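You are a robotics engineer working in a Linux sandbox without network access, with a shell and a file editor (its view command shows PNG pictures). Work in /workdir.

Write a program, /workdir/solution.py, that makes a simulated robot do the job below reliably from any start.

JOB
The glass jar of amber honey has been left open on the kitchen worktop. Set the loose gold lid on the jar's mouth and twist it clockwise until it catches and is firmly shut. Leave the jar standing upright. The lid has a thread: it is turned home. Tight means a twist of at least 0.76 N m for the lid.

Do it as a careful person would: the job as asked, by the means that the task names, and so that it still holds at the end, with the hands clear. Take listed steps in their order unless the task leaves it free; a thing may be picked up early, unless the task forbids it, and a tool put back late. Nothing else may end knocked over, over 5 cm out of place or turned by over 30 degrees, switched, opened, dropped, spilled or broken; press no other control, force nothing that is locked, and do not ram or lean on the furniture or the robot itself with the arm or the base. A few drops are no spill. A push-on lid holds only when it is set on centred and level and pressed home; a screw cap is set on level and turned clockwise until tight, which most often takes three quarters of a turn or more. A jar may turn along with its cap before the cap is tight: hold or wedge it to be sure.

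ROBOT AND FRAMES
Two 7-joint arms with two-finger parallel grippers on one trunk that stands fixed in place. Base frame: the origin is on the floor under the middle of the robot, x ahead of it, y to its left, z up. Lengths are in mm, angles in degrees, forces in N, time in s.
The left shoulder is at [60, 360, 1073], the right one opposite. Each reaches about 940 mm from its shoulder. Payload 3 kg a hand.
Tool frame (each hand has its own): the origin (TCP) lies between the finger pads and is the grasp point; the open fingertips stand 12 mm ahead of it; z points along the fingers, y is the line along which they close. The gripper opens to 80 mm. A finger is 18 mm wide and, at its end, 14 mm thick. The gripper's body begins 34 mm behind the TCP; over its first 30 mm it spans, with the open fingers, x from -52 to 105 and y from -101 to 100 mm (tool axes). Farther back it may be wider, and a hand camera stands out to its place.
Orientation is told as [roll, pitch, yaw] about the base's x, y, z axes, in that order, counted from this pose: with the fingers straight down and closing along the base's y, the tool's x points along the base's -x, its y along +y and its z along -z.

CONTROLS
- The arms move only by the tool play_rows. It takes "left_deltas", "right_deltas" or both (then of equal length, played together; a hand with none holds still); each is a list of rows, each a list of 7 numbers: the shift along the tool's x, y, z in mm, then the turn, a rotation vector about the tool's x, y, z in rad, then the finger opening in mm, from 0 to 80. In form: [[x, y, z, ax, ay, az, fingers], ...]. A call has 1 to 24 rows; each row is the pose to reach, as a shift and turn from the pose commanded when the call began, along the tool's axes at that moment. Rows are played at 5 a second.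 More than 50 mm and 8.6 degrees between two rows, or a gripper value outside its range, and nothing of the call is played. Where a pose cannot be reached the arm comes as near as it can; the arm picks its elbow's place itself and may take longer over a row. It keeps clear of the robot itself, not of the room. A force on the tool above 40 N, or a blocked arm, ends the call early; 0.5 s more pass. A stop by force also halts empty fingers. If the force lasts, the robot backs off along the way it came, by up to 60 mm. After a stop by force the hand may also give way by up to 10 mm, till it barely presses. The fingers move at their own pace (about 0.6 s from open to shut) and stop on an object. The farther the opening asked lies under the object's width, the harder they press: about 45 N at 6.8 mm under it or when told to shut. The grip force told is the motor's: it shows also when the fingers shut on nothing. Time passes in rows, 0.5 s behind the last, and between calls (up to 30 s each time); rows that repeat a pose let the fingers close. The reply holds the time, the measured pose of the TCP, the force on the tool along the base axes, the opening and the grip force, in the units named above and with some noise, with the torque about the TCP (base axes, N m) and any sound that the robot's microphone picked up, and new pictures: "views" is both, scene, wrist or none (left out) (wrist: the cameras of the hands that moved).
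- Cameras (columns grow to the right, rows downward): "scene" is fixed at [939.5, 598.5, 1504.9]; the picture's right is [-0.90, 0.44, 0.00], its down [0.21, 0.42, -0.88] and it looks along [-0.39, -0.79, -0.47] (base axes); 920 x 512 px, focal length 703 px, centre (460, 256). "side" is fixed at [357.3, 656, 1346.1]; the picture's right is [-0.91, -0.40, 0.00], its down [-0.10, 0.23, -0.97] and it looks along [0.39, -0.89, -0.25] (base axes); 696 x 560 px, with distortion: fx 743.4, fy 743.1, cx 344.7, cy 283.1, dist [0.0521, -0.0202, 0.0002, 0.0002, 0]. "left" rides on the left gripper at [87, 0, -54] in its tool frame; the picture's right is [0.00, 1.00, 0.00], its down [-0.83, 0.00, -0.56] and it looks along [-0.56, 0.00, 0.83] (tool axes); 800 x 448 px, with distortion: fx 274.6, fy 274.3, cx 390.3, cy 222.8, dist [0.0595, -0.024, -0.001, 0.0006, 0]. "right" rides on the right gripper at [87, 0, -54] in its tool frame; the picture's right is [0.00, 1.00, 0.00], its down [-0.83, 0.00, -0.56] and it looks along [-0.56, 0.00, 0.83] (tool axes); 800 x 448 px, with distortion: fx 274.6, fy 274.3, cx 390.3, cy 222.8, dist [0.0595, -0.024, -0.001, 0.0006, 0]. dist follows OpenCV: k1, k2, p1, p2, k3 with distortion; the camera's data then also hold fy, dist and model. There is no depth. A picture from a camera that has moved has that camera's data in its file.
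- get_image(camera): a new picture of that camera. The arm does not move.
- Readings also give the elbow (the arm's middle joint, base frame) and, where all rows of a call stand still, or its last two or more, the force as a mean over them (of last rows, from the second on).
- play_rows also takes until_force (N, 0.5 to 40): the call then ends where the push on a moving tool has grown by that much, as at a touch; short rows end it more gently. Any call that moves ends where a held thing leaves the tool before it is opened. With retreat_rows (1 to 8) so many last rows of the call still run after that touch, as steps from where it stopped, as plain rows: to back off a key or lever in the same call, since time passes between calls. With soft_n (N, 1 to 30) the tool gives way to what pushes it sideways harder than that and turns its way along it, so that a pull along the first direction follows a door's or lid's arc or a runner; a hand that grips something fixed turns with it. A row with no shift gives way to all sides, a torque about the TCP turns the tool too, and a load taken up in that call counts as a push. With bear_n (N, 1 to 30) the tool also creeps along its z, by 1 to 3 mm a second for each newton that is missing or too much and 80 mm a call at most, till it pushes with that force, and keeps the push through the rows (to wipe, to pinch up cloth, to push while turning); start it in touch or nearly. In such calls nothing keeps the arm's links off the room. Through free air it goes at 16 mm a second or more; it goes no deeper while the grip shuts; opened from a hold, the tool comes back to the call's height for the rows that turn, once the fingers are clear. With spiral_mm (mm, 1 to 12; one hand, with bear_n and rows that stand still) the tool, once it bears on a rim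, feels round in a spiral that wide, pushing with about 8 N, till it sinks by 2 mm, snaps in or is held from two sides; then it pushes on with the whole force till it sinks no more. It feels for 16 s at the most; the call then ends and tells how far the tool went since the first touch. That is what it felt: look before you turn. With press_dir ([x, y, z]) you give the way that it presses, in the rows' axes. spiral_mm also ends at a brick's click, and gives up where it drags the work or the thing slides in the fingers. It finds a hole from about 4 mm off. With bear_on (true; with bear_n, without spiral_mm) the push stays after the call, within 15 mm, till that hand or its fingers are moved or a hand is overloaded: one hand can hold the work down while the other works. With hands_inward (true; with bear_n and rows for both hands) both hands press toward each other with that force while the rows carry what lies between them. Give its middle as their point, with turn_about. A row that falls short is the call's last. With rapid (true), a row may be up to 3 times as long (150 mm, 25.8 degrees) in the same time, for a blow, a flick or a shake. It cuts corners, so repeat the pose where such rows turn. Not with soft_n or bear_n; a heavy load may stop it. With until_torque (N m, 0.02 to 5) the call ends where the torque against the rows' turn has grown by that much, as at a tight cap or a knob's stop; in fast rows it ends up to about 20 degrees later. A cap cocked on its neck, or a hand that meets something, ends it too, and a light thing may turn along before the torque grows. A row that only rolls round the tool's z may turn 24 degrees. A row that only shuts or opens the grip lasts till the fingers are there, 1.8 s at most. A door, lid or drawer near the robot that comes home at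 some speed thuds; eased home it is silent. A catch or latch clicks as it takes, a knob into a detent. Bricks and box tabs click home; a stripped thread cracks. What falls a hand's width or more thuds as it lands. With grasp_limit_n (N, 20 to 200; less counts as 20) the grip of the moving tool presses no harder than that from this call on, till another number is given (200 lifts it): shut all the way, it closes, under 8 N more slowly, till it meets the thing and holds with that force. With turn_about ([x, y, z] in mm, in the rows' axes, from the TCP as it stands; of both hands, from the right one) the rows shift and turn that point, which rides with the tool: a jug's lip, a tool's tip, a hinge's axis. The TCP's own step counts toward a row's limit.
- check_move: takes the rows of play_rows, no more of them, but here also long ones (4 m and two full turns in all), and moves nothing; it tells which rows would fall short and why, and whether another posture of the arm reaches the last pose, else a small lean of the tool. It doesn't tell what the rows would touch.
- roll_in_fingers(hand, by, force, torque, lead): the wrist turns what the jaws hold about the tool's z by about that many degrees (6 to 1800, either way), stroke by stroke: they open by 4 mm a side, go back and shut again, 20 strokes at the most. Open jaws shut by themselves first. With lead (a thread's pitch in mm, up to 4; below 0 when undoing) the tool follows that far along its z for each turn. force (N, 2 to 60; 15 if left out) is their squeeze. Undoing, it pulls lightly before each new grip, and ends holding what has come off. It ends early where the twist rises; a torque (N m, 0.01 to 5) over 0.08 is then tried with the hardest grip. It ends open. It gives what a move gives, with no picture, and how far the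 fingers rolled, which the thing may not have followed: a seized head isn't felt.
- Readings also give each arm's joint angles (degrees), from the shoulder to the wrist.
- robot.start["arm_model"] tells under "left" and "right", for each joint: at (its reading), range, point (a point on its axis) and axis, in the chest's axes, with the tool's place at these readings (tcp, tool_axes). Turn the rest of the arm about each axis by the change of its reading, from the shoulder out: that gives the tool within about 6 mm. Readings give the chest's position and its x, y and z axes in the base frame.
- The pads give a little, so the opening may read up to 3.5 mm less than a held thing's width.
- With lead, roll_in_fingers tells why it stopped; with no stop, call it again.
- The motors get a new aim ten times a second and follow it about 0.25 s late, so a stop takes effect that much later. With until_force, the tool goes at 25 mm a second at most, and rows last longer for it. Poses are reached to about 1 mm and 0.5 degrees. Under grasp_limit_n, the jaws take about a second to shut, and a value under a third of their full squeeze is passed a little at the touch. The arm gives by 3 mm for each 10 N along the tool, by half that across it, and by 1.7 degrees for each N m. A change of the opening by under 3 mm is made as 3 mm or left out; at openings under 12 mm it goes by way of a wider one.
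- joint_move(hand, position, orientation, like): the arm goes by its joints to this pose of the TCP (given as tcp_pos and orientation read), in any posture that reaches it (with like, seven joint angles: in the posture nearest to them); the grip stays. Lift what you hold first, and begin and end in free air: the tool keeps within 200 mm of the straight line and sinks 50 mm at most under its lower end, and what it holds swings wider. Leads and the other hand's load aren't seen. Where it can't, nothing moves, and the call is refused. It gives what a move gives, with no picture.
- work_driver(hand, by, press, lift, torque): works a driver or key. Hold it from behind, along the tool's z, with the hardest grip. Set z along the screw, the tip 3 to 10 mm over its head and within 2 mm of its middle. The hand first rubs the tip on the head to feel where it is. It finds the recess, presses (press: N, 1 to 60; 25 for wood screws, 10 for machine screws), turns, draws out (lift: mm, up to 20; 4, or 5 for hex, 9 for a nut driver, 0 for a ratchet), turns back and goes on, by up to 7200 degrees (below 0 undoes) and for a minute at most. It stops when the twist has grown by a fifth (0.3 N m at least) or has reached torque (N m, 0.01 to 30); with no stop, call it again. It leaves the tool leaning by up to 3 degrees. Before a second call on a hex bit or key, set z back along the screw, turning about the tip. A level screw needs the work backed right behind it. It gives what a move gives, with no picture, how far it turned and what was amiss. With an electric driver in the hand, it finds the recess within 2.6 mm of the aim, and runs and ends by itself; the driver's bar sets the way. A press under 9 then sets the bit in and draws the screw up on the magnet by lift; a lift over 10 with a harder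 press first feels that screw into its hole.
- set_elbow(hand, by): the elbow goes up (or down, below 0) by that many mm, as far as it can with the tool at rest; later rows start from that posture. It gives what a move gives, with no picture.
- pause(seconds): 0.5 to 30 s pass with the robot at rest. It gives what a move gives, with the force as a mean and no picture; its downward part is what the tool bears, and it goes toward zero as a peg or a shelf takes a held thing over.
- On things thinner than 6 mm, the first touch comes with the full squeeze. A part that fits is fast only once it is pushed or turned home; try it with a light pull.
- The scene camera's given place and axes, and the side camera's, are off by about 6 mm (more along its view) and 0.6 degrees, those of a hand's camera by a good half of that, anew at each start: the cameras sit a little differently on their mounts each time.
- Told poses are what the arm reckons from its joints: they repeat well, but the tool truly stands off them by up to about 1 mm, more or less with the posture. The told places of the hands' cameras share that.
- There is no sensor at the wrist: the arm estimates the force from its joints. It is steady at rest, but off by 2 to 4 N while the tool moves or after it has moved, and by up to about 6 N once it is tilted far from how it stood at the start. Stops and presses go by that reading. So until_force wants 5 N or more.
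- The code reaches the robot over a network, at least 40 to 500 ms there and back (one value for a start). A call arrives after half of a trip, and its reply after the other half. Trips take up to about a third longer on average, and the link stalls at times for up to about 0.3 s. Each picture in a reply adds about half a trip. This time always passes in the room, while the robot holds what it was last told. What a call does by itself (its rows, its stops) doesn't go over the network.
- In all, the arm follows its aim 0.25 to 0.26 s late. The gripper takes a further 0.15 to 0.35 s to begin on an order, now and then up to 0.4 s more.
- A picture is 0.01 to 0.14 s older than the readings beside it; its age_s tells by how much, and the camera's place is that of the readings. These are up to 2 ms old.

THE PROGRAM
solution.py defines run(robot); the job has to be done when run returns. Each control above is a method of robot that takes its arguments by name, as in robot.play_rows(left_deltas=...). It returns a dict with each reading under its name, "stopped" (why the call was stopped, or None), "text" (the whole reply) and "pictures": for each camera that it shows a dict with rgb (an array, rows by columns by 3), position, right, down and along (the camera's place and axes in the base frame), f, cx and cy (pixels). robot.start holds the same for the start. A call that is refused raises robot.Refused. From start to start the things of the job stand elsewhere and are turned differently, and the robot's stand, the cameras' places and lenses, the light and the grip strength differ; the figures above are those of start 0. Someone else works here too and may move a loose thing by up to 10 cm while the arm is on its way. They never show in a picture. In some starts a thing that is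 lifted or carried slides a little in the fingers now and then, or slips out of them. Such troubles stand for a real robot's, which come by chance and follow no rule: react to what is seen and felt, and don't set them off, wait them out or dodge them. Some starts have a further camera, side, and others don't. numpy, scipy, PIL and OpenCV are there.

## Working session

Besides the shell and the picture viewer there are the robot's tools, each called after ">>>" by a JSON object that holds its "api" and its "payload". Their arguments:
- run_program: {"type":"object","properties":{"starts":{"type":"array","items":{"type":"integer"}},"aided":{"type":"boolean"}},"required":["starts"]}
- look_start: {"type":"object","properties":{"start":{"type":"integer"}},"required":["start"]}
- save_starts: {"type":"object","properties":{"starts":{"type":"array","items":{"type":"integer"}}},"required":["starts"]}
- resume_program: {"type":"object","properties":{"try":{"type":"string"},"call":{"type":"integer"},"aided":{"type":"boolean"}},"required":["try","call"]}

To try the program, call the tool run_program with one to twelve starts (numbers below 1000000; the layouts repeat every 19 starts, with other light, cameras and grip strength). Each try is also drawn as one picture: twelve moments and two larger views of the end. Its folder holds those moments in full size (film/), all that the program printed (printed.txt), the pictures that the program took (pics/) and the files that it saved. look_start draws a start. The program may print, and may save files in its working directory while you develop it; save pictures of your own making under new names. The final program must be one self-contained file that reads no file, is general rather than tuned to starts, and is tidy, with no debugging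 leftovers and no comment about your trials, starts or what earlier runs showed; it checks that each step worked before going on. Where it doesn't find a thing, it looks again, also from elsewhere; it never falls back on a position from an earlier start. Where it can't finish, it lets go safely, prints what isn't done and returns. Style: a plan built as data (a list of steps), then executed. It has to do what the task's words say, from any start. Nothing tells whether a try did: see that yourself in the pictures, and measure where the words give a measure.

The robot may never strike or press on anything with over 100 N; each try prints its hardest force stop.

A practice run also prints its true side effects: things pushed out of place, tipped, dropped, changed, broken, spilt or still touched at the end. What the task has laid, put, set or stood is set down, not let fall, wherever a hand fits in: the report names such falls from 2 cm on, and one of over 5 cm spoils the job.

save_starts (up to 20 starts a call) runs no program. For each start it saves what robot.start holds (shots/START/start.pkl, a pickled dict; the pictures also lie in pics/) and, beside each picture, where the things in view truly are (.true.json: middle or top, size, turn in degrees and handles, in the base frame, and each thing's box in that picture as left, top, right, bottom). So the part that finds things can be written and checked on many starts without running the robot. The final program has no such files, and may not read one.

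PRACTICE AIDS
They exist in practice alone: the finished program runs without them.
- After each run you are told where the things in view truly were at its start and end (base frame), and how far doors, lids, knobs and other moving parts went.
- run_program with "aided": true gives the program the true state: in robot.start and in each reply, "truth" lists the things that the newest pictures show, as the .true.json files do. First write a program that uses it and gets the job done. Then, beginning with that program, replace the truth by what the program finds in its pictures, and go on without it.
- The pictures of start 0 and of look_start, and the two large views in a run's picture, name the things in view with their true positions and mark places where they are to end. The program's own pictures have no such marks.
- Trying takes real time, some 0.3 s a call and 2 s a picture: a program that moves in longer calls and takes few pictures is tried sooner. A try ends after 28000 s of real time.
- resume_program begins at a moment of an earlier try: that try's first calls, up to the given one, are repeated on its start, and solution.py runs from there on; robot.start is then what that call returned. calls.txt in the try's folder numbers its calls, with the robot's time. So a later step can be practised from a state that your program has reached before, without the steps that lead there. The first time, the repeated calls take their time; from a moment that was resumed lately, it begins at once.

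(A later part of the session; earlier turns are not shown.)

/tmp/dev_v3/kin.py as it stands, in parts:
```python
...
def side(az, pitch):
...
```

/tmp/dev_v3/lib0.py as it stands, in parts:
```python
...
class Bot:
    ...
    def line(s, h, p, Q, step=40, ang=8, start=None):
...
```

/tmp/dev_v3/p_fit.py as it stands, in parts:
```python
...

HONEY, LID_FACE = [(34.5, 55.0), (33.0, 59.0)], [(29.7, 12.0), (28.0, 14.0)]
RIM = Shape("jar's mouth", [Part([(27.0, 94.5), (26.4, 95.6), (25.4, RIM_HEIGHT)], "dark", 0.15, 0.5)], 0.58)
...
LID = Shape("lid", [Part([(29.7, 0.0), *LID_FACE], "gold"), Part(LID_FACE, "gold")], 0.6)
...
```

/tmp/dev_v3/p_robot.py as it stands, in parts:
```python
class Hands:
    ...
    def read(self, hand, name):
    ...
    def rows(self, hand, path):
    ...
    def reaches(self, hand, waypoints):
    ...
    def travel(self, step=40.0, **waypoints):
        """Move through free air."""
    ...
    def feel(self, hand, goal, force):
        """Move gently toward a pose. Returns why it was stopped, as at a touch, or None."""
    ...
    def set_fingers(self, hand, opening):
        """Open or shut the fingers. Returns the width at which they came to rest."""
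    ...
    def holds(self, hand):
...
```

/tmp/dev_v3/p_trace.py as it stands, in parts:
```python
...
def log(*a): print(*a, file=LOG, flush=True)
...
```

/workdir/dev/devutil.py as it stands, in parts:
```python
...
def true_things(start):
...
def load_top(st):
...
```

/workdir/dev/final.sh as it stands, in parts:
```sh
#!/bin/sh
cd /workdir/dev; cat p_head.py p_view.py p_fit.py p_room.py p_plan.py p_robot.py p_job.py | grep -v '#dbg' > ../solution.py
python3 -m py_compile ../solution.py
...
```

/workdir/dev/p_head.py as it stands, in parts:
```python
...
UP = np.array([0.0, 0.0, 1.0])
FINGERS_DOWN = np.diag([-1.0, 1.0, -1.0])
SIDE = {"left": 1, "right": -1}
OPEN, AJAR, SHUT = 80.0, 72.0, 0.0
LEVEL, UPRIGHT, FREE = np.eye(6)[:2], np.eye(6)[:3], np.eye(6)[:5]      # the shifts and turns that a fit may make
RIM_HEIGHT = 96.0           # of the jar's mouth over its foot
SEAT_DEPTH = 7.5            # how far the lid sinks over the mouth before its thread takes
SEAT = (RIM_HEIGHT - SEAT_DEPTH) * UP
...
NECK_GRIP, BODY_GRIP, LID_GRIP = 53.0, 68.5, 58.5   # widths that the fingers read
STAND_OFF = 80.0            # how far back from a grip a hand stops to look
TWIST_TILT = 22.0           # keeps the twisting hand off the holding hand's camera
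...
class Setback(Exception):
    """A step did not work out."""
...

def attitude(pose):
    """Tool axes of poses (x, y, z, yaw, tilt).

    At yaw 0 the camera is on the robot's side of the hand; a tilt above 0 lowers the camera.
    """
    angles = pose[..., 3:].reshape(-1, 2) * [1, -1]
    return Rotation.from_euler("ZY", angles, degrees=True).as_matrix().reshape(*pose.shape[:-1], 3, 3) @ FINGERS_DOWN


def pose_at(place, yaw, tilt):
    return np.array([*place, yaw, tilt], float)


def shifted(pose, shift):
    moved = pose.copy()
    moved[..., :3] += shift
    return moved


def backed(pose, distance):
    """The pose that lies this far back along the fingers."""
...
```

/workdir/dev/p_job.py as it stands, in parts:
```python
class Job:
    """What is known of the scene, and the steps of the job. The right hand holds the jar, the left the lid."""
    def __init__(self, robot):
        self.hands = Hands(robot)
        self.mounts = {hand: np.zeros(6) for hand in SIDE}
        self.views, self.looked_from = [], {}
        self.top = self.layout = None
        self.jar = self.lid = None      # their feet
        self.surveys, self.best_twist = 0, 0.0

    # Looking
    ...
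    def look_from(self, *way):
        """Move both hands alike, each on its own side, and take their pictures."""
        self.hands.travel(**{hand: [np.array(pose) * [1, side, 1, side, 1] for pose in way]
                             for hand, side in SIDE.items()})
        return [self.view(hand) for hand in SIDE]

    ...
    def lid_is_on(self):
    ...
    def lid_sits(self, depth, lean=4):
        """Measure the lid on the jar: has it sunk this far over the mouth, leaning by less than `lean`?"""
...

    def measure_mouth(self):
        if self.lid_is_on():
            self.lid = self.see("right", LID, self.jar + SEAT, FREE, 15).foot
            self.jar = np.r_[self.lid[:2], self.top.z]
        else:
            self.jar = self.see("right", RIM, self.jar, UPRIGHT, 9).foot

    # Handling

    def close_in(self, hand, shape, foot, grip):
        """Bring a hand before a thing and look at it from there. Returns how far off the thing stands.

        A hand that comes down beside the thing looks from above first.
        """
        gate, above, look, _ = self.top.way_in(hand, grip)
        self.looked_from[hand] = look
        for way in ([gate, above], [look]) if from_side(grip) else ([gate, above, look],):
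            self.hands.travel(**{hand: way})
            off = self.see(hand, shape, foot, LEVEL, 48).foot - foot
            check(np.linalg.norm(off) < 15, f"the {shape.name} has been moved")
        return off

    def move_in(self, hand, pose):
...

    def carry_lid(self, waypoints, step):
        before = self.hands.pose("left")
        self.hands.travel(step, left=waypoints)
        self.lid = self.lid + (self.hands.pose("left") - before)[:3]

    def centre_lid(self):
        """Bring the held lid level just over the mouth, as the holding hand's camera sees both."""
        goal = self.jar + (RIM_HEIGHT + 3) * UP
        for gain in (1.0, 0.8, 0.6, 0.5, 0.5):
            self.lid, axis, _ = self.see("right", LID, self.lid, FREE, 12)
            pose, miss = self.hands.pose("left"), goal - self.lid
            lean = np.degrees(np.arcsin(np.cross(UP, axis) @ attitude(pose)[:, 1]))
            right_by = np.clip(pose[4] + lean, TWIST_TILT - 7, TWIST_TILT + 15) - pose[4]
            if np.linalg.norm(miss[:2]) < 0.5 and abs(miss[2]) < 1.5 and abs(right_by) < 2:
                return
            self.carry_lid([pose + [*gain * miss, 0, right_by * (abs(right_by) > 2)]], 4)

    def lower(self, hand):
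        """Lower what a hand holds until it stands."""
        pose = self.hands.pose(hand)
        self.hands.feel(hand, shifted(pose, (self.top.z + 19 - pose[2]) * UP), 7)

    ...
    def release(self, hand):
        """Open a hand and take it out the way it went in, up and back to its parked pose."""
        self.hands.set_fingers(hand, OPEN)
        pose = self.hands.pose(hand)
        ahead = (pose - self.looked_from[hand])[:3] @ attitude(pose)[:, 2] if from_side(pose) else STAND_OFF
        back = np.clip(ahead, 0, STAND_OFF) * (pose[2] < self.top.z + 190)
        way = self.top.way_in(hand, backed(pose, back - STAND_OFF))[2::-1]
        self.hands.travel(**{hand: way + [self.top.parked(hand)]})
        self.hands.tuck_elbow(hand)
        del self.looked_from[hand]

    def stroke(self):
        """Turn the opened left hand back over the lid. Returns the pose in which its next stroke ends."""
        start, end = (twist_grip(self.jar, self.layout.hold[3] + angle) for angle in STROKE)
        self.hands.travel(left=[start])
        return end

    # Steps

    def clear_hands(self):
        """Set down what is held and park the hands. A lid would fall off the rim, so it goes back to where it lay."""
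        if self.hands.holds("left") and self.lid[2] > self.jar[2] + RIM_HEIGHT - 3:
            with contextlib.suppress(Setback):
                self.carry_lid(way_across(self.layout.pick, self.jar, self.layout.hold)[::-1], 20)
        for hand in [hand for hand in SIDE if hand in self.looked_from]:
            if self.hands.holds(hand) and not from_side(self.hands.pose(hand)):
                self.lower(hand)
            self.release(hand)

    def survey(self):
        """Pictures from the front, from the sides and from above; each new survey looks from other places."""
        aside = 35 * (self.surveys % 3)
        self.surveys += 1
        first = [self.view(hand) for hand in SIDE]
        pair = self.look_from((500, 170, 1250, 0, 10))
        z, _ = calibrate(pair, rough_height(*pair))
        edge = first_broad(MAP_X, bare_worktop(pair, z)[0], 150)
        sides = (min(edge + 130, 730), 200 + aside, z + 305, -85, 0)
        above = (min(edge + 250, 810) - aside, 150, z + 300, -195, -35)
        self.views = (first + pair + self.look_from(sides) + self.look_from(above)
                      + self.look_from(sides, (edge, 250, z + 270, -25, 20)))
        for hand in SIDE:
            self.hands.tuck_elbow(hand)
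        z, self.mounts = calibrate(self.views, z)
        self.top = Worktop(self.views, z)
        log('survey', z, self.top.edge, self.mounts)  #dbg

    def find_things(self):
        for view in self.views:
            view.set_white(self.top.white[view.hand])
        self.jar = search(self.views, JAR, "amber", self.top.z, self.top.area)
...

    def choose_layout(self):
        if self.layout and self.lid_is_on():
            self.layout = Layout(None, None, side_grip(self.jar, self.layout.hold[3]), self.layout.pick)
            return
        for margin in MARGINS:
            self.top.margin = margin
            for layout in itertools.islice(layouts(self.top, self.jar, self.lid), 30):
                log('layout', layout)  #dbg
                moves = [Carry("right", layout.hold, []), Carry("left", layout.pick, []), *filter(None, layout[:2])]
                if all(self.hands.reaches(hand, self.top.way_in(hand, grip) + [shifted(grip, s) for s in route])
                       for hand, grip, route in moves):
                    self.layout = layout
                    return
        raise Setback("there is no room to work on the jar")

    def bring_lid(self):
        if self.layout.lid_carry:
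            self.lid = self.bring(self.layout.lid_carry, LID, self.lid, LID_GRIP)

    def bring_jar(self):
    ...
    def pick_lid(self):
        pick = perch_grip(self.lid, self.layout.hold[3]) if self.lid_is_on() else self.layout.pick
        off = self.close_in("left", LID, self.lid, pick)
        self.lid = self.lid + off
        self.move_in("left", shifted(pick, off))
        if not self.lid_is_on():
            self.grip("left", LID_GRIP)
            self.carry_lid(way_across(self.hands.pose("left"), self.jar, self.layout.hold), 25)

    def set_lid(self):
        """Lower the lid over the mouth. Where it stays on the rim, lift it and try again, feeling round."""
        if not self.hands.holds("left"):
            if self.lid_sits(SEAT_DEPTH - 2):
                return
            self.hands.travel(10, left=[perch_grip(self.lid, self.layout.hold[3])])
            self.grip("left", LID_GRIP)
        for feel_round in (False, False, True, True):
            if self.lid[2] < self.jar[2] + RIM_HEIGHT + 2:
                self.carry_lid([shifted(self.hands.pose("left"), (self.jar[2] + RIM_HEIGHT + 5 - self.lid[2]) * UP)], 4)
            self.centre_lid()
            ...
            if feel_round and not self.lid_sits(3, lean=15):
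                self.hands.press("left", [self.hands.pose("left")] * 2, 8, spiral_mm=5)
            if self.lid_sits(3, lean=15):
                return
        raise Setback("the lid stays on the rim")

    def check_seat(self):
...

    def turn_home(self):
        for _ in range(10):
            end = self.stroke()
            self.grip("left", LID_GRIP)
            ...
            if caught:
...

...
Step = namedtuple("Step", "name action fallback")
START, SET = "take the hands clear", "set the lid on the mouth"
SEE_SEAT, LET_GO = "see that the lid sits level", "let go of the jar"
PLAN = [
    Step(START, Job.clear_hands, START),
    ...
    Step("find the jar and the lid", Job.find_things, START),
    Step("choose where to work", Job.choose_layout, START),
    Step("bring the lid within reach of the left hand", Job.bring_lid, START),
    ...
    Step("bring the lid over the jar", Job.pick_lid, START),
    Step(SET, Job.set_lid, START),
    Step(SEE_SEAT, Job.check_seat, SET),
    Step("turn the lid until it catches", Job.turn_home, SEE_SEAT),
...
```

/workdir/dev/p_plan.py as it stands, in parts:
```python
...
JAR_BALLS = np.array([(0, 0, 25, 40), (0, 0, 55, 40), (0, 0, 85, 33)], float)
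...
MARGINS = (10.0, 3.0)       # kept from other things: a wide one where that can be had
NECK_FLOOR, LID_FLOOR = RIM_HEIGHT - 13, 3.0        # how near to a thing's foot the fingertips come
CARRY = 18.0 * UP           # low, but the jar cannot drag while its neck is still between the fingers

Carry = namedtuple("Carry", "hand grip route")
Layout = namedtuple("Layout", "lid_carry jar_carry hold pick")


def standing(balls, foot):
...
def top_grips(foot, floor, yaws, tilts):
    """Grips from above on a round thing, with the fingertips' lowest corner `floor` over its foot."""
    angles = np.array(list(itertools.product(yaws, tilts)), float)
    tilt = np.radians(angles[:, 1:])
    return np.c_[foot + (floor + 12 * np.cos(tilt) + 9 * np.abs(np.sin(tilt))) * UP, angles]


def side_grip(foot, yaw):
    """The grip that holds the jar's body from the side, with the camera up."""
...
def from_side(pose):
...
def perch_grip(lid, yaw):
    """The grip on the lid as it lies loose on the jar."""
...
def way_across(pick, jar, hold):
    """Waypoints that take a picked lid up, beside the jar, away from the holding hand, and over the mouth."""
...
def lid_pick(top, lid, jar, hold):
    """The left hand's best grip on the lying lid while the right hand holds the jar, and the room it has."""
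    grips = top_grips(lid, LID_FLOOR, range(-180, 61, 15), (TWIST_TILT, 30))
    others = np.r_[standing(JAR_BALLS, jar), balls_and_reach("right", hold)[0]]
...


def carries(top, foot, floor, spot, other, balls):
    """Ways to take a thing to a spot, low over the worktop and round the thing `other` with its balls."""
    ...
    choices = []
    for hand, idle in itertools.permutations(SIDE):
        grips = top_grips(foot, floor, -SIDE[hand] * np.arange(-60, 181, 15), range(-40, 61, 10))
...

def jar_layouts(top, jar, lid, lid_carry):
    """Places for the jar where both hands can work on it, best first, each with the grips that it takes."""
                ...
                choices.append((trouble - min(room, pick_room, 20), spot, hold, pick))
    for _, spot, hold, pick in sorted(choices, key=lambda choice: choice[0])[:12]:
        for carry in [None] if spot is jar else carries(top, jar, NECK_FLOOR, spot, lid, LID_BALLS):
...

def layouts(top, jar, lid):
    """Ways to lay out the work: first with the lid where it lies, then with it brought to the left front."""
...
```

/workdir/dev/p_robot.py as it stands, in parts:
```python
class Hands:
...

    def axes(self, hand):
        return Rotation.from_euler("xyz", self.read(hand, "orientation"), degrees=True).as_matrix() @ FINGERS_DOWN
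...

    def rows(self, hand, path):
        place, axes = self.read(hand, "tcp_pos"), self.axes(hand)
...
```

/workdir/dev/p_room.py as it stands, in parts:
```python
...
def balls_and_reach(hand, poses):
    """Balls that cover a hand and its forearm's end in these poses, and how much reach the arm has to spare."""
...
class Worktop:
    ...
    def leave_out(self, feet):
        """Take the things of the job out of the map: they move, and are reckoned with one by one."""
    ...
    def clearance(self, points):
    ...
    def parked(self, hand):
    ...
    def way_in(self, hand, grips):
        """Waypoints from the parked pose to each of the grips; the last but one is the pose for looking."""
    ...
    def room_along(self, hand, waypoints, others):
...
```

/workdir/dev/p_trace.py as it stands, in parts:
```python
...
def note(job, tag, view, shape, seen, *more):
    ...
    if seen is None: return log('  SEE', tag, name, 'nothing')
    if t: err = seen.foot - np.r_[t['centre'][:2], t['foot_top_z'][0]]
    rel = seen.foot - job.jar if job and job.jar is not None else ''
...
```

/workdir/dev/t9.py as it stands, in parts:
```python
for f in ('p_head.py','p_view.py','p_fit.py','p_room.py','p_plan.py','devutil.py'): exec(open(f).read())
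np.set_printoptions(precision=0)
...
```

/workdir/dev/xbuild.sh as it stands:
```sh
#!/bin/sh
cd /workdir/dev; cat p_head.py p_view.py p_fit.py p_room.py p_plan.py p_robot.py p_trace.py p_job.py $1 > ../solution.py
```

View /workdir/dev/a.png

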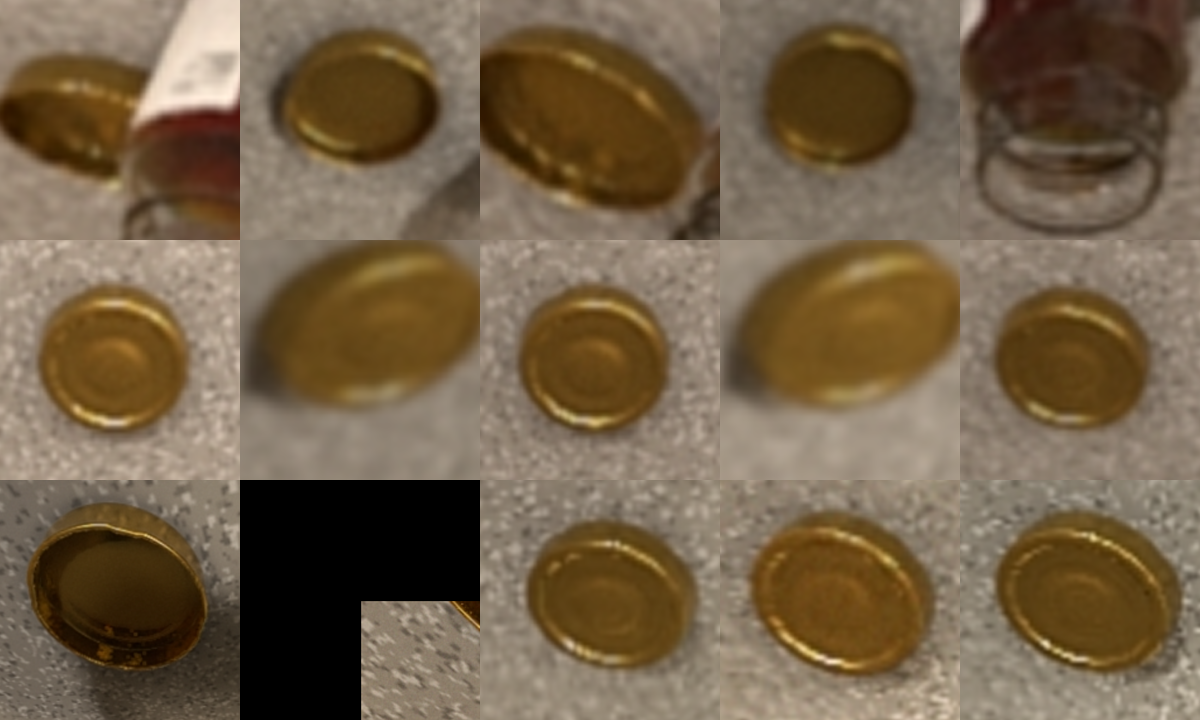

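```bash
cd /workdir/dev; rm -rf /tmp/dev_v4; mkdir /tmp/dev_v4; cp p_*.py /tmp/dev_v4; python3 - <<'E'
def sub(f,a,b):
    s=open(f).read(); assert s.count(a)==1,(f,a,s.count(a)); open(f,'w').write(s.replace(a,b))
def cut(f,a,z,b):
    s=open(f).read(); i=s.index(a); j=s.index(z,i); open(f,'w').write(s[:i]+b+s[j:])
# poses with a roll
cut('p_head.py','def attitude(pose):','def shifted','''def attitude(pose):
    """Tool axes of poses (x, y, z, yaw, tilt, roll).

    At yaw 0 the camera is on the robot's side of the hand; a tilt above 0 lowers the camera; at roll 0 the
    fingers close along a level line.
    """
    angles = pose[..., [3, 5, 4]].reshape(-1, 3) * [1, 1, -1]
    return Rotation.from_euler("ZXY", angles, degrees=True).as_matrix().reshape(*pose.shape[:-1], 3, 3) @ FINGERS_DOWN


def pose_at(place, yaw, tilt, roll=0.0):
    return np.array([*place, yaw, tilt, roll], float)


''')
sub('p_head.py','SIDE = {"left": 1, "right": -1}\n','SIDE, OTHER = {"left": 1, "right": -1}, {"left": "right", "right": "left"}\n')
sub('p_head.py','SEAT_DEPTH = 7.5 ','LID_HEIGHT = 14.0\nSEAT_DEPTH = 7.5 ')
sub('p_fit.py','[(29.7, 12.0), (28.0, 14.0)]','[(29.7, 12.0), (28.0, LID_HEIGHT)]')
cut('p_robot.py','    def axes(self, hand):','    def rows(','''    def orientation(self, hand):
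        return Rotation.from_euler("xyz", self.read(hand, "orientation"), degrees=True)

    def axes(self, hand):
        return self.orientation(hand).as_matrix() @ FINGERS_DOWN

    def pose(self, hand):
        yaw, roll, pitch = self.orientation(hand).as_euler("ZXY", degrees=True)
        lowest = -180 - 45 * SIDE[hand]
        return pose_at(self.read(hand, "tcp_pos"), (yaw - lowest) % 360 + lowest, -pitch, roll)

''')
sub('p_plan.py','''    angles = np.array(list(itertools.product(yaws, tilts)), float)
    tilt = np.radians(angles[:, 1:])
''','''    angles = np.array(list(itertools.product(yaws, tilts, [0])), float)
    tilt = np.radians(angles[:, 1:2])
''')
sub('p_plan.py','''Carry = namedtuple("Carry", "hand grip route")
''','''YAWS = {hand: -side * np.arange(-60, 181, 15) for hand, side in SIDE.items()}

Carry = namedtuple("Carry", "hand grip route")
''')
sub('p_plan.py','''between the fingers

YAWS''','''between the fingers
YAWS''')
sub('p_plan.py','range(-180, 61, 15), (TWIST_TILT, 30))','YAWS["left"], (TWIST_TILT, 30))')
sub('p_plan.py','''def carries(top''','''def free_grips(top, hand, grips, way, others):
    """Cost, hand and grip for each of the grips whose way is free, also of the balls `others` and the idle hand."""
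    room = top.room_along(hand, way, np.r_[others, balls_and_reach(OTHER[hand], top.parked(OTHER[hand]))[0]])
    return [(0.008 * grip[4] ** 2 + 0.05 * abs(grip[3]) - min(free, 30), hand, grip)
            for grip, free in zip(grips, room) if free > 0]


def cheapest(count, choices):
    """The best of some choices that each begin with their cost."""
    return [choice[1:] for choice in sorted(choices, key=lambda choice: choice[0])[:count]]


def carries(top''')
cut('p_plan.py','    for hand, idle in itertools.permutations(SIDE):','def jar_layouts','''    for hand in SIDE:
        grips = top_grips(foot, floor, YAWS[hand], range(-40, 61, 10))
        way = top.way_in(hand, grips) + [shifted(grips, shift) for shift in route]
        way += top.way_in(hand, shifted(grips, spot - foot))[::-1]
        choices += free_grips(top, hand, grips, way, standing(balls, other))
    return [Carry(hand, grip, route) for hand, grip in cheapest(3, choices)]


''')
sub('p_plan.py','for _, spot, hold, pick in sorted(choices, key=lambda choice: choice[0])[:12]:','for spot, hold, pick in cheapest(12, choices):')
s=open('p_plan.py').read(); s=s[:s.index('def layouts(top')]+'''def lid_spots(top):
    """Places at the left front, where the left hand can pick the lid up well."""
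    return [np.array([top.edge + x, y, top.z]) for x in (80, 130) for y in (120, 60, 180)]


def layouts(top, jar, lid):
    """Ways to lay out the work: first with the lid where it lies, then with it brought to the left front."""
    yield from jar_layouts(top, jar, lid, None)
    for spot in lid_spots(top):
        for carry in carries(top, lid, LID_FLOOR, spot, jar, JAR_BALLS)[:2]:
            yield from jar_layouts(top, jar, spot, carry)


def turnovers(top, jar, lid):
    """Ways to turn the lid over: one hand picks it and holds it out on edge, the other takes it from the far side."""
    middle, others = np.array([top.edge + 80, 0, top.z + 230]), standing(JAR_BALLS, jar)
    choices = []
    for hand in SIDE:
        picks = top_grips(lid, LID_FLOOR, YAWS[hand], (0, 10, 20, 30))
        gates, aboves, looks, _ = top.way_in(hand, picks)
        offers = pose_at(middle, 90 * SIDE[hand], -90, 45) + picks * [0, 0, 0, 0, 1, 0]
        choices += free_grips(top, hand, picks, [gates, aboves, looks, picks, aboves, offers], others)
    for giver, pick in cheapest(6, choices):
        taker = OTHER[giver]
        offer = pose_at(middle, 90 * SIDE[giver], pick[4] - 90, 45)
        take = backed(pose_at(middle, 90 * SIDE[taker], -90, 45), pick[2] - top.z + 1)
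        puts = np.concatenate([top_grips(spot, LID_FLOOR, YAWS[taker], [0]) for spot in lid_spots(top)
                               if np.linalg.norm(spot - jar) > 100 and top.clearance(spot[None] + 10 * UP) > 35])
        way = [backed(take, STAND_OFF), *top.way_in(taker, puts)[1:]]
        for _, put in cheapest(2, free_grips(top, taker, puts, way, others)):
            yield Turnover(giver, pick, offer, taker, take, put)
'''
s=s.replace('''Layout = namedtuple("Layout", "lid_carry jar_carry hold pick")
''','''Layout = namedtuple("Layout", "lid_carry jar_carry hold pick")
Turnover = namedtuple("Turnover", "giver pick offer taker take put")
''')
open('p_plan.py','w').write(s)

J='p_job.py'
sub(J,'''        self.views, self.looked_from = [], {}
''','''        self.views = []
        self.looked_from = {}           # for each hand at work, in the order in which they came
        self.way_down = {}              # for a hand that has the lid aloft: how to take it back to the worktop
''')
sub(J,'''        self.surveys, self.best_twist = 0, 0.0
''','''        self.lid_lifted = self.lid_turned = False
        self.surveys, self.best_twist = 0, 0.0
''')
sub(J,'''[np.array(pose) * [1, side, 1, side, 1] for pose in way]
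''','''[pose_at([x, side * y, z], side * yaw, tilt) for x, y, z, yaw, tilt in way]
''')
sub(J,'''[*gain * miss, 0, right_by * (abs(right_by) > 2)]''','''[*gain * miss, 0, right_by * (abs(right_by) > 2), 0]''')
sub(J,'(self.top.z + 19 - pose[2])','(self.top.z + 12 - pose[2])')
sub(J,'''    # Handling
''','''    # Handling

    def options(self, planner):
        """What a planner finds, first with a wide margin from other things and then with a narrow one."""
        for margin in MARGINS:
            self.top.margin = margin
            yield from itertools.islice(planner(self.top, self.jar, self.lid), 30)
''')
sub(J,'''    def carry_lid(self''','''    def grip_lid(self, hand):
        self.lid_lifted = True
        self.grip(hand, LID_GRIP)

    def carry_lid(self''')
sub(J,'''        del self.looked_from[hand]
''','''        del self.looked_from[hand]
        self.way_down.pop(hand, None)

    def lid_is_hollow(self, hand, pick):
        """Feel with shut fingers whether the middle of the lid lies deeper than its edge."""
        self.hands.set_fingers(hand, SHUT)
        self.hands.feel(hand, backed(pick, -4), 6)
        height = self.hands.pose(hand)[2] - pick[2] + LID_FLOOR
        log('probe', height)  #dbg
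        self.hands.travel(**{hand: [backed(pick, 30)]})
        self.hands.set_fingers(hand, OPEN)
        return height < LID_HEIGHT / 2

    def turn_lid_over(self, giver, pick, offer, taker, take, put):
        self.move_in(giver, pick)
        self.grip_lid(giver)
        above = self.top.way_in(giver, pick)[1]
        self.way_down[giver] = [above, shifted(pick, CARRY)]
        self.hands.travel(25, **{giver: [above, offer]})
        self.looked_from[taker] = backed(take, STAND_OFF)
        self.hands.travel(**{taker: [self.looked_from[taker]]})
        self.move_in(taker, take)
        self.grip_lid(taker)
        self.hands.set_fingers(giver, OPEN)
        self.way_down[taker] = [self.top.way_in(taker, put)[1], shifted(put, CARRY)]
        self.hands.travel(25, **{taker: [backed(take, 40)]})
        self.release(giver)
        self.hands.travel(25, **{taker: self.way_down[taker]})
        self.lower(taker)
        self.release(taker)
        self.lid = np.r_[put[:2], self.top.z]
''')
cut(J,'    def clear_hands(self):','    def survey(self):','''    def clear_hands(self):
        """Set down what is held, and park the hands."""
        for hand in list(self.looked_from)[::-1]:
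            if self.hands.holds(hand) and hand in self.way_down:
                with contextlib.suppress(Setback):
                    self.hands.travel(20, **{hand: self.way_down[hand]})
            if self.hands.holds(hand) and not from_side(self.hands.pose(hand)):
                self.lower(hand)
            self.release(hand)

''')
cut(J,'    def choose_layout(self):','    def bring_lid(self):','''    def check_lid(self):
        """A lid that was lifted before may have fallen: take it off the jar's rim, or turn it off its back."""
        if not self.lid_lifted or self.lid_turned and self.lid_is_on():
            return
        if self.lid_is_on():
            grip = perch_grip(self.lid, self.layout.hold[3])
            self.move_in("left", shifted(grip, self.close_in("left", LID, self.lid, grip)))
            self.grip_lid("left")
            self.way_down["left"] = way_across(self.layout.pick, self.jar, self.layout.hold)[::-1]
            raise Setback("it lay loose on the jar's rim and has to be set on anew")
        for giver, pick, offer, taker, take, put in self.options(turnovers):
            log('turnover', giver, pick, put)  #dbg
            if (self.hands.reaches(giver, [*self.top.way_in(giver, pick), offer])
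                    and self.hands.reaches(taker, [take, put])):
                pick = shifted(pick, self.close_in(giver, LID, self.lid, pick))
                if self.lid_is_hollow(giver, pick):
                    self.turn_lid_over(giver, pick, offer, taker, take, put)
                self.clear_hands()
                return

    def choose_layout(self):
        if self.layout and self.lid_is_on():
            self.layout = Layout(None, None, side_grip(self.jar, self.layout.hold[3]), self.layout.pick)
            return
        for layout in self.options(layouts):
            log('layout', layout)  #dbg
            moves = [Carry("right", layout.hold, []), Carry("left", layout.pick, []), *filter(None, layout[:2])]
            if all(self.hands.reaches(hand, self.top.way_in(hand, grip) + [shifted(grip, s) for s in route])
                   for hand, grip, route in moves):
                self.layout = layout
                return
        raise Setback("there is no room to work on the jar")

''')
sub(J,'''        if self.layout.lid_carry:
''','''        if self.layout.lid_carry:
            self.lid_lifted = True
''')
sub(J,'''            self.grip("left", LID_GRIP)
            self.carry_lid(way_across''','''            self.grip_lid("left")
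            self.carry_lid(way_across''')
cut(J,'''        if not self.hands.holds("left"):
            if self.lid_sits''','        for feel_round in','''        if self.hands.opening["left"] != SHUT:
            return
        self.way_down["left"] = way_across(self.layout.pick, self.jar, self.layout.hold)[::-1]
''')
sub(J,'''            if self.lid_sits(3, lean=15):
                return
''','''            if self.lid_sits(3, lean=15):
                del self.way_down["left"]
                return
''')
sub(J,'''    def turn_home(self):
''','''    def turn_home(self):
        self.lid_turned = True
''')
sub(J,'''START, SET = "take the hands clear", "set the lid on the mouth"
SEE_SEAT, LET_GO = "see that the lid sits level", "let go of the jar"
''','''START, SEE_SEAT, LET_GO = "take the hands clear", "see that the lid sits level", "let go of the jar"
''')
sub(J,'''    Step("choose where to work"''','''    Step("see that the lid lies right side up on the worktop", Job.check_lid, START),
    Step("choose where to work"''')
sub(J,'''    Step(SET, Job.set_lid, START),
    Step(SEE_SEAT, Job.check_seat, SET),''','''    Step("set the lid on the mouth", Job.set_lid, START),
    Step(SEE_SEAT, Job.check_seat, START),''')
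sub('p_trace.py',"    if t: err =","    if t: err =")
E
python3 t9.py | cut -c1-170 | head -8
cat > t31.py <<'E'
exec(open('lib.py').read())
np.set_printoptions(precision=0)
rng=np.random.default_rng(0); n=ok=0
for st in range(19):
    V,W=load_top(st); T=true_things(st); z=W.z
    jar=np.r_[T['jar'][:2],z]; lid=np.r_[T['lid'][:2],z]; W.leave_out([jar,lid]); W.margin=10
    L=next(layouts(W,jar,lid)); spot=jar+(L.jar_carry.route[-1] if L.jar_carry else 0); spot[2]=z
    out=[]
    for k in range(6):
        while 1:
            p=lid+(spot-lid)*rng.uniform(0,.7)+np.r_[rng.normal(0,35,2),0]
            if np.linalg.norm(p-spot)>66 and p[0]>W.edge+5 and W.clearance(p[None]+10*UP)+W.margin>30: break
        t=time.time()
        for W.margin in MARGINS:
            o=next(turnovers(W,spot,p),None)
            if o: break
        n+=1; ok+=bool(o)
        out.append(f"{p[:2]} {o.giver[0]}{o.pick[3:5]}->{o.put[[0,1,3]]}" if o else f"{p[:2]} NONE d={np.linalg.norm(p-spot):.0f}")
    print(st,spot[:2],' | '.join(out),round(time.time()-t,1))
print(ok,n)
E
python3 t31.py
```

```text
0 625.0 jar [755. -74.] lid [822.  40.] hold [695. -75. 962. -95. -82.   0.] pick [-15.  22.   0.] carry ('right', array([ 0., 10.,  0.]), array([-30.,   2.,  18.])) [ 16
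1 575.0 jar [726. -59.] lid [730. 106.] hold [726. -64. 960. -85. -82.   0.] pick [-15.  22.   0.] carry None [24. 45.  0.] 1.4
2 575.0 jar [ 799. -131.] lid [730.  71.] hold [645. -75. 960. -95. -82.   0.] pick [ 0. 22.  0.] carry ('right', array([ 0., 10.,  0.]), array([-77.,  30.,  18.])) [ 21.
3 521.0 jar [803. 113.] lid [680. 140.] hold [651. -45. 961. -95. -82.   0.] pick [ 0. 22.  0.] carry ('left', array([45., 30.,  0.]), array([-76., -76.,  18.])) [ 24. 10
4 575.0 jar [806.  76.] lid [688.  40.] hold [705. -75. 961. -85. -82.   0.] pick [-60.  22.   0.] carry ('right', array([15., 40.,  0.]), array([-18., -96.,  18.])) [24.
5 477.0 jar [600. -65.] lid [499.  40.] hold [ 599.  -70.  961. -105.  -82.    0.] pick [-75.  22.   0.] carry None [24. 21.  0.] 0.9
6 573.0 jar [823.  55.] lid [730.  -2.] hold [643. -75. 961. -95. -82.   0.] pick [-90.  22.   0.] carry ('right', array([15., 40.,  0.]), array([ -22., -161.,   18.])) [
7 575.0 jar [ 705. -181.] lid [768.  40.] hold [645. -75. 960. -95. -82.   0.] pick [-30.  22.   0.] carry ('right', array([0., 0., 0.]), array([-30.,  56.,  18.])) [ 18.
0 [695. -70.] [761.  13.] r[15. 20.]->[705. 180.  60.] | [802.  51.] r[ 0. 30.]->[705. 180.  60.] | [801. -31.] r[-15.  20.]->[705. 180.  60.] | [787.  15.] r[ 0. 20.]->[705. 180.  60.] | [832.  12.] r[-15.  30.]->[705. 180.  60.] | [788.  43.] r[15. 30.]->[705. 180.  60.] 0.1
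1 [726. -59.] [732.   9.] NONE d=68 | [721.  21.] r[-45.  20.]->[655.  60.  60.] | [735.  35.] r[-45.  30.]->[655.  60.  60.] | [724.  77.] r[-15.  20.]->[655.  60.  60.] | [685. 118.] r[30. 20.]->[655.  60.  60.] | [756.  47.] NONE d=110 0.1
2 [645. -70.] [728.  52.] r[15. 20.]->[655.  60.  45.] | [771.  75.] r[ 0. 30.]->[655.  60.  45.] | [716.  70.] r[15. 20.]->[655.  60.  45.] | [724.  53.] r[15. 20.]->[655.  60.  45.] | [665.  92.] r[45. 20.]->[655.  60.  45.] | [707.   5.] r[15. 10.]->[655.  60.  45.] 0.1
3 [651. -40.] [722. 137.] r[30. 30.]->[601. 120.  60.] | [680. 151.] r[30. 20.]->[601. 120.  60.] | [649. 148.] l[15. 20.]->[601. 120.   0.] | [637.  47.] r[-60.  20.]->[601. 120.  60.] | [735.  51.] r[ 0. 10.]->[601. 120.  60.] | [688.  71.] r[30. 10.]->[601. 120.  60.] 0.1
4 [705. -70.] [670.  43.] r[-30.  10.]->[655.  60.  45.] | [743.  24.] r[-45.  30.]->[655.  60.  45.] | [708.   2.] r[-60.  20.]->[655.  60.  45.] | [708.  57.] r[-30.  10.]->[655.  60.  45.] | [654.  50.] r[-15.  10.]->[655.  60.  45.] | [674. -10.] r[-45.  30.]->[655.  60.  45.] 0.3
5 [600. -65.] [497.  46.] r[0. 0.]->[557.  60.  60.] | [538.  21.] l[-15.  10.]->[557. 120.   0.] | [533.  76.] r[-15.   0.]->[557.  60.  60.] | [511.  -5.] l[ 0. 10.]->[557. 120.   0.] | [512.  40.] r[-15.   0.]->[557.  60.  60.] | [502. -37.] l[ 0. 20.]->[557. 120.   0.] 0.1
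6 [643. -70.] [725.  31.] r[15. 20.]->[653.  60.  45.] | [728.  17.] r[ 0. 10.]->[653.  60.  45.] | [614.  15.] r[-30.  10.]->[653.  60.  45.] | [736.   4.] r[ 0. 10.]->[653.  60.  45.] | [739. -17.] r[-15.  10.]->[653.  60.  45.] | [715.  -3.] r[0. 0.]->[653.  60.  45.] 0.1
7 [645. -70.] [690. -15.] NONE d=71 | [704. -30.] NONE d=71 | [647.  25.] l[45.  0.]->[655.  60. -45.] | [692. -23.] NONE d=66 | [796.  46.] r[-15.  30.]->[655.  60.  45.] | [754.  58.] r[ 0. 20.]->[655.  60.  45.] 0.4
8 [625. -70.] [568.  -7.] l[-15.  20.]->[605.  60. -45.] | [569.  12.] l[-15.  10.]->[605.  60. -45.] | [575.  45.] r[-30.   0.]->[605. 120.  30.] | [566.  36.] l[-15.  10.]->[605.  60. -45.] | [556. -31.] l[ 0. 20.]->[605.  60. -45.] | [540.  -6.] l[ 0. 10.]->[605.  60. -45.] 0.1
9 [695. -70.] [669. 114.] r[45. 30.]->[705. 180.  60.] | [693.  -3.] r[-60.  20.]->[705. 180.  60.] | [771.  32.] r[15. 20.]->[705. 180.  60.] | [651.  25.] r[-30.  10.]->[705. 180.  60.] | [717.  51.] r[-30.  20.]->[705. 180.  60.] | [ 651. -143.] r[45. 30.]->[705. 180.  60.] 0.1
10 [645. -70.] [751. -35.] r[-15.  10.]->[655.  60.  45.] | [679.  31.] r[-60.  10.]->[655.  60.  45.] | [735. 100.] r[ 0. 20.]->[655.  60.  45.] | [737. -60.] r[-30.   0.]->[655.  60.  45.] | [738. -44.] r[-30.   0.]->[655.  60.  45.] | [678.  61.] r[-45.  10.]->[655.  60.  45.] 0.3
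11 [705. -70.] [707.  31.] r[-45.  20.]->[655.  60.  45.] | [723.  96.] r[ 0. 20.]->[655.  60.  45.] | [812.  49.] r[15. 30.]->[655.  60.  45.] | [676.  33.] r[-45.   0.]->[655.  60.  45.] | [722.  30.] r[-45.  20.]->[655.  60.  45.] | [771.  76.] r[30. 30.]->[655.  60.  45.] 0.4
12 [695. -70.] [810.  -1.] r[-15.  20.]->[705. 120.  60.] | [843.  -5.] NONE d=162 | [775.  29.] r[15. 20.]->[705. 120.  60.] | [736.  17.] NONE d=96 | [742.   7.] NONE d=90 | [797. -49.] NONE d=104 0.1
13 [653. -70.] [711.  49.] r[15. 10.]->[603.  60.  45.] | [533.   8.] r[0. 0.]->[603.  60.  45.] | [692.  67.] r[30. 20.]->[603.  60.  45.] | [719.  30.] r[15. 10.]->[603.  60.  45.] | [677.   8.] r[-60.  10.]->[603.  60.  45.] | [635.  36.] r[-45.  10.]->[603.  60.  45.] 0.1
14 [605. -70.] [558.  41.] r[-30.   0.]->[ 555.   60. -105.] | [576.  10.] r[-45.  20.]->[ 555.   60. -105.] | [513.  -2.] r[ 0. 10.]->[ 555.   60. -105.] | [632.  19.] r[-60.  20.]->[ 555.   60. -105.] | [525.  22.] r[-15.   0.]->[ 555.   60. -105.] | [588.  89.] r[-30.   0.]->[ 555.   60. -105.] 0.1
15 [705. -70.] [661.  59.] r[-30.  10.]->[655.  60.  45.] | [685.  48.] l[60.  0.]->[655.  60. -15.] | [713.  66.] l[60.  0.]->[655.  60. -15.] | [755. -25.] NONE d=67 | [761.  61.] r[15. 20.]->[655.  60.  45.] | [692.  65.] l[60.  0.]->[655.  60. -15.] 0.2
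16 [705. -70.] [691.  63.] l[60.  0.]->[655.  60. -15.] | [707.  91.] r[-15.  20.]->[655.  60.  45.] | [688.  93.] r[ 0. 20.]->[655.  60.  45.] | [740.  24.] r[-45.  30.]->[655.  60.  45.] | [684.  22.] r[-45.  20.]->[655.  60.  45.] | [730.  59.] r[-30.  20.]->[655.  60.  45.] 0.4
17 [695. -70.] [808. -11.] r[-15.  20.]->[705. 180.  60.] | [853.  88.] NONE d=224 | [759. -21.] NONE d=80 | [861. -24.] NONE d=173 | [731.  17.] r[-45.  30.]->[705. 180.  60.] | [787. -49.] NONE d=94 0.2
18 [575. -70.] [560.  10.] l[-45.  20.]->[555. 120.   0.] | [521.  54.] r[-30.   0.]->[555.  60.  60.] | [536.  40.] l[-30.  10.]->[555. 120.   0.] | [542.  60.] r[-30.   0.]->[555.  60.  60.] | [507.  -5.] l[-15.  20.]->[555. 120.   0.] | [505.  91.] r[-15.   0.]->[555.  60.  60.] 0.1
100 114
```

```bash
cd /workdir/dev; ls -la; wc -l p_*.py; cat build.sh xbuild.sh final.sh
```

```text
total 3416
drwxr-xr-x 3 agent agent    4096 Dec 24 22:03 .
drwxr-xr-x 8 agent agent    4096 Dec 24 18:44 ..
-rw-r--r-- 1 agent agent  197803 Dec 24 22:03 a.png
-rw-r--r-- 1 agent agent 2975107 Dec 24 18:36 b.png
-rw-r--r-- 1 agent agent     204 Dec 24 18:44 build.sh
drwxr-xr-x 2 agent agent    4096 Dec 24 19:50 cache
-rw-r--r-- 1 agent agent    1297 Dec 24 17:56 camutil.py
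-rw-r--r-- 1 agent agent    2722 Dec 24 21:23 devutil.py
-rw-r--r-- 1 agent agent    1329 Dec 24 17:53 e1.py
-rw-r--r-- 1 agent agent    2550 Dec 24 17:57 e2.py
-rw-r--r-- 1 agent agent     762 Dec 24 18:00 e3.py
-rw-r--r-- 1 agent agent     528 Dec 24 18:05 e4.py
-rw-r--r-- 1 agent agent     656 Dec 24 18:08 e5.py
-rw-r--r-- 1 agent agent    1035 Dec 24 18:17 e6.py
-rw-r--r-- 1 agent agent     579 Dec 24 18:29 e7.py
-rwxr-xr-x 1 agent agent     255 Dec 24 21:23 final.sh
-rw-r--r-- 1 agent agent    1419 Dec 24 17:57 kin.py
-rw-r--r-- 1 agent agent     853 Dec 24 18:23 lay.py
-rw-r--r-- 1 agent agent     495 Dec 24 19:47 lib.py
-rw-r--r-- 1 agent agent    3668 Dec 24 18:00 lib0.py
-rw-r--r-- 1 agent agent     635 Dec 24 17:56 mont.py
-rw-r--r-- 1 agent agent     441 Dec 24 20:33 moved.py
-rw-r--r-- 1 agent agent    5747 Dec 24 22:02 p_fit.py
-rw-r--r-- 1 agent agent    3148 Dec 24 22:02 p_head.py
-rw-r--r-- 1 agent agent   17736 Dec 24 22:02 p_job.py
-rw-r--r-- 1 agent agent    7383 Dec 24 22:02 p_plan.py
-rw-r--r-- 1 agent agent    4307 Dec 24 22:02 p_robot.py
-rw-r--r-- 1 agent agent    1744 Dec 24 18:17 p_robot0.py
-rw-r--r-- 1 agent agent    5357 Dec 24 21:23 p_room.py
-rw-r--r-- 1 agent agent    2399 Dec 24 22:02 p_trace.py
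-rw-r--r-- 1 agent agent    7649 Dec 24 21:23 p_view.py
-rwxr-xr-x 1 agent agent     294 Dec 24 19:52 show.sh
-rw-r--r-- 1 agent agent     895 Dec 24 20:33 sumry.py
-rw-r--r-- 1 agent agent     795 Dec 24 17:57 t1.py
-rw-r--r-- 1 agent agent     435 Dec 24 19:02 t10.py
-rw-r--r-- 1 agent agent     656 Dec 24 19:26 t11.py
-rw-r--r-- 1 agent agent    1213 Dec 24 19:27 t12.py
-rw-r--r-- 1 agent agent     804 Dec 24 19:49 t13.py
-rw-r--r-- 1 agent agent     523 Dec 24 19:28 t14.py
-rw-r--r-- 1 agent agent    1730 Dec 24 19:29 t15.py
-rw-r--r-- 1 agent agent    1025 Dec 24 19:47 t16.py
-rw-r--r-- 1 agent agent    1406 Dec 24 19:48 t17.py
-rw-r--r-- 1 agent agent    1000 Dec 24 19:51 t18.py
-rw-r--r-- 1 agent agent     371 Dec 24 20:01 t19.py
-rw-r--r-- 1 agent agent     549 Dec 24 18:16 t2.py
-rw-r--r-- 1 agent agent     745 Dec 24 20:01 t20.py
-rw-r--r-- 1 agent agent    1472 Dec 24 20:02 t21.py
-rw-r--r-- 1 agent agent     909 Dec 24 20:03 t22.py
-rw-r--r-- 1 agent agent     539 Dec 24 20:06 t23.py
-rw-r--r-- 1 agent agent    1350 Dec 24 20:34 t24.py
-rw-r--r-- 1 agent agent    1063 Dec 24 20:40 t25.py
-rw-r--r-- 1 agent agent     243 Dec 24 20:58 t26.py
-rw-r--r-- 1 agent agent     549 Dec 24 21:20 t27.py
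-rw-r--r-- 1 agent agent     469 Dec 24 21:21 t28.py
-rw-r--r-- 1 agent agent     177 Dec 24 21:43 t29.py
-rw-r--r-- 1 agent agent    1287 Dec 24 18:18 t3.py
-rw-r--r-- 1 agent agent     936 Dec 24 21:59 t30.py
-rw-r--r-- 1 agent agent     949 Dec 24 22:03 t31.py
-rw-r--r-- 1 agent agent    1151 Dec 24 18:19 t4.py
-rw-r--r-- 1 agent agent     996 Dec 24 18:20 t5.py
-rw-r--r-- 1 agent agent     909 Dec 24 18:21 t6.py
-rw-r--r-- 1 agent agent     757 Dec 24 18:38 t7.py
-rw-r--r-- 1 agent agent     295 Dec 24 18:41 t8.py
-rw-r--r-- 1 agent agent    1713 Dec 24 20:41 t9.py
-rw-r--r-- 1 agent agent    1131 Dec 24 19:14 x_carry.py
-rw-r--r-- 1 agent agent    2154 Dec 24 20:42 x_fault.py
-rw-r--r-- 1 agent agent    1811 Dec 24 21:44 x_fault2.py
-rw-r--r-- 1 agent agent    1172 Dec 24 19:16 x_lid.py
-rw-r--r-- 1 agent agent    1131 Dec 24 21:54 x_lid2.py
-rw-r--r-- 1 agent agent     930 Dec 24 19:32 x_tight.py
-rwxr-xr-x 1 agent agent     131 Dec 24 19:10 xbuild.sh
   95 p_fit.py
   85 p_head.py
  372 p_job.py
  147 p_plan.py
   90 p_robot.py
   37 p_robot0.py
   92 p_room.py
   29 p_trace.py
  151 p_view.py
 1098 total
cd /workdir/dev; cat p_head.py p_view.py p_fit.py p_room.py p_plan.py p_robot.py p_trace.py p_job.py > ../solution.py; python3 -m pyflakes ../solution.py 2>/dev/null; python3 -m py_compile ../solution.py
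#!/bin/sh
cd /workdir/dev; cat p_head.py p_view.py p_fit.py p_room.py p_plan.py p_robot.py p_trace.py p_job.py $1 > ../solution.py
#!/bin/sh
cd /workdir/dev; cat p_head.py p_view.py p_fit.py p_room.py p_plan.py p_robot.py p_job.py | grep -v '#dbg' > ../solution.py
python3 -m py_compile ../solution.py
awk 'length>120{print FILENAME": "FNR": "length}' ../solution.py; wc ../solution.py
```

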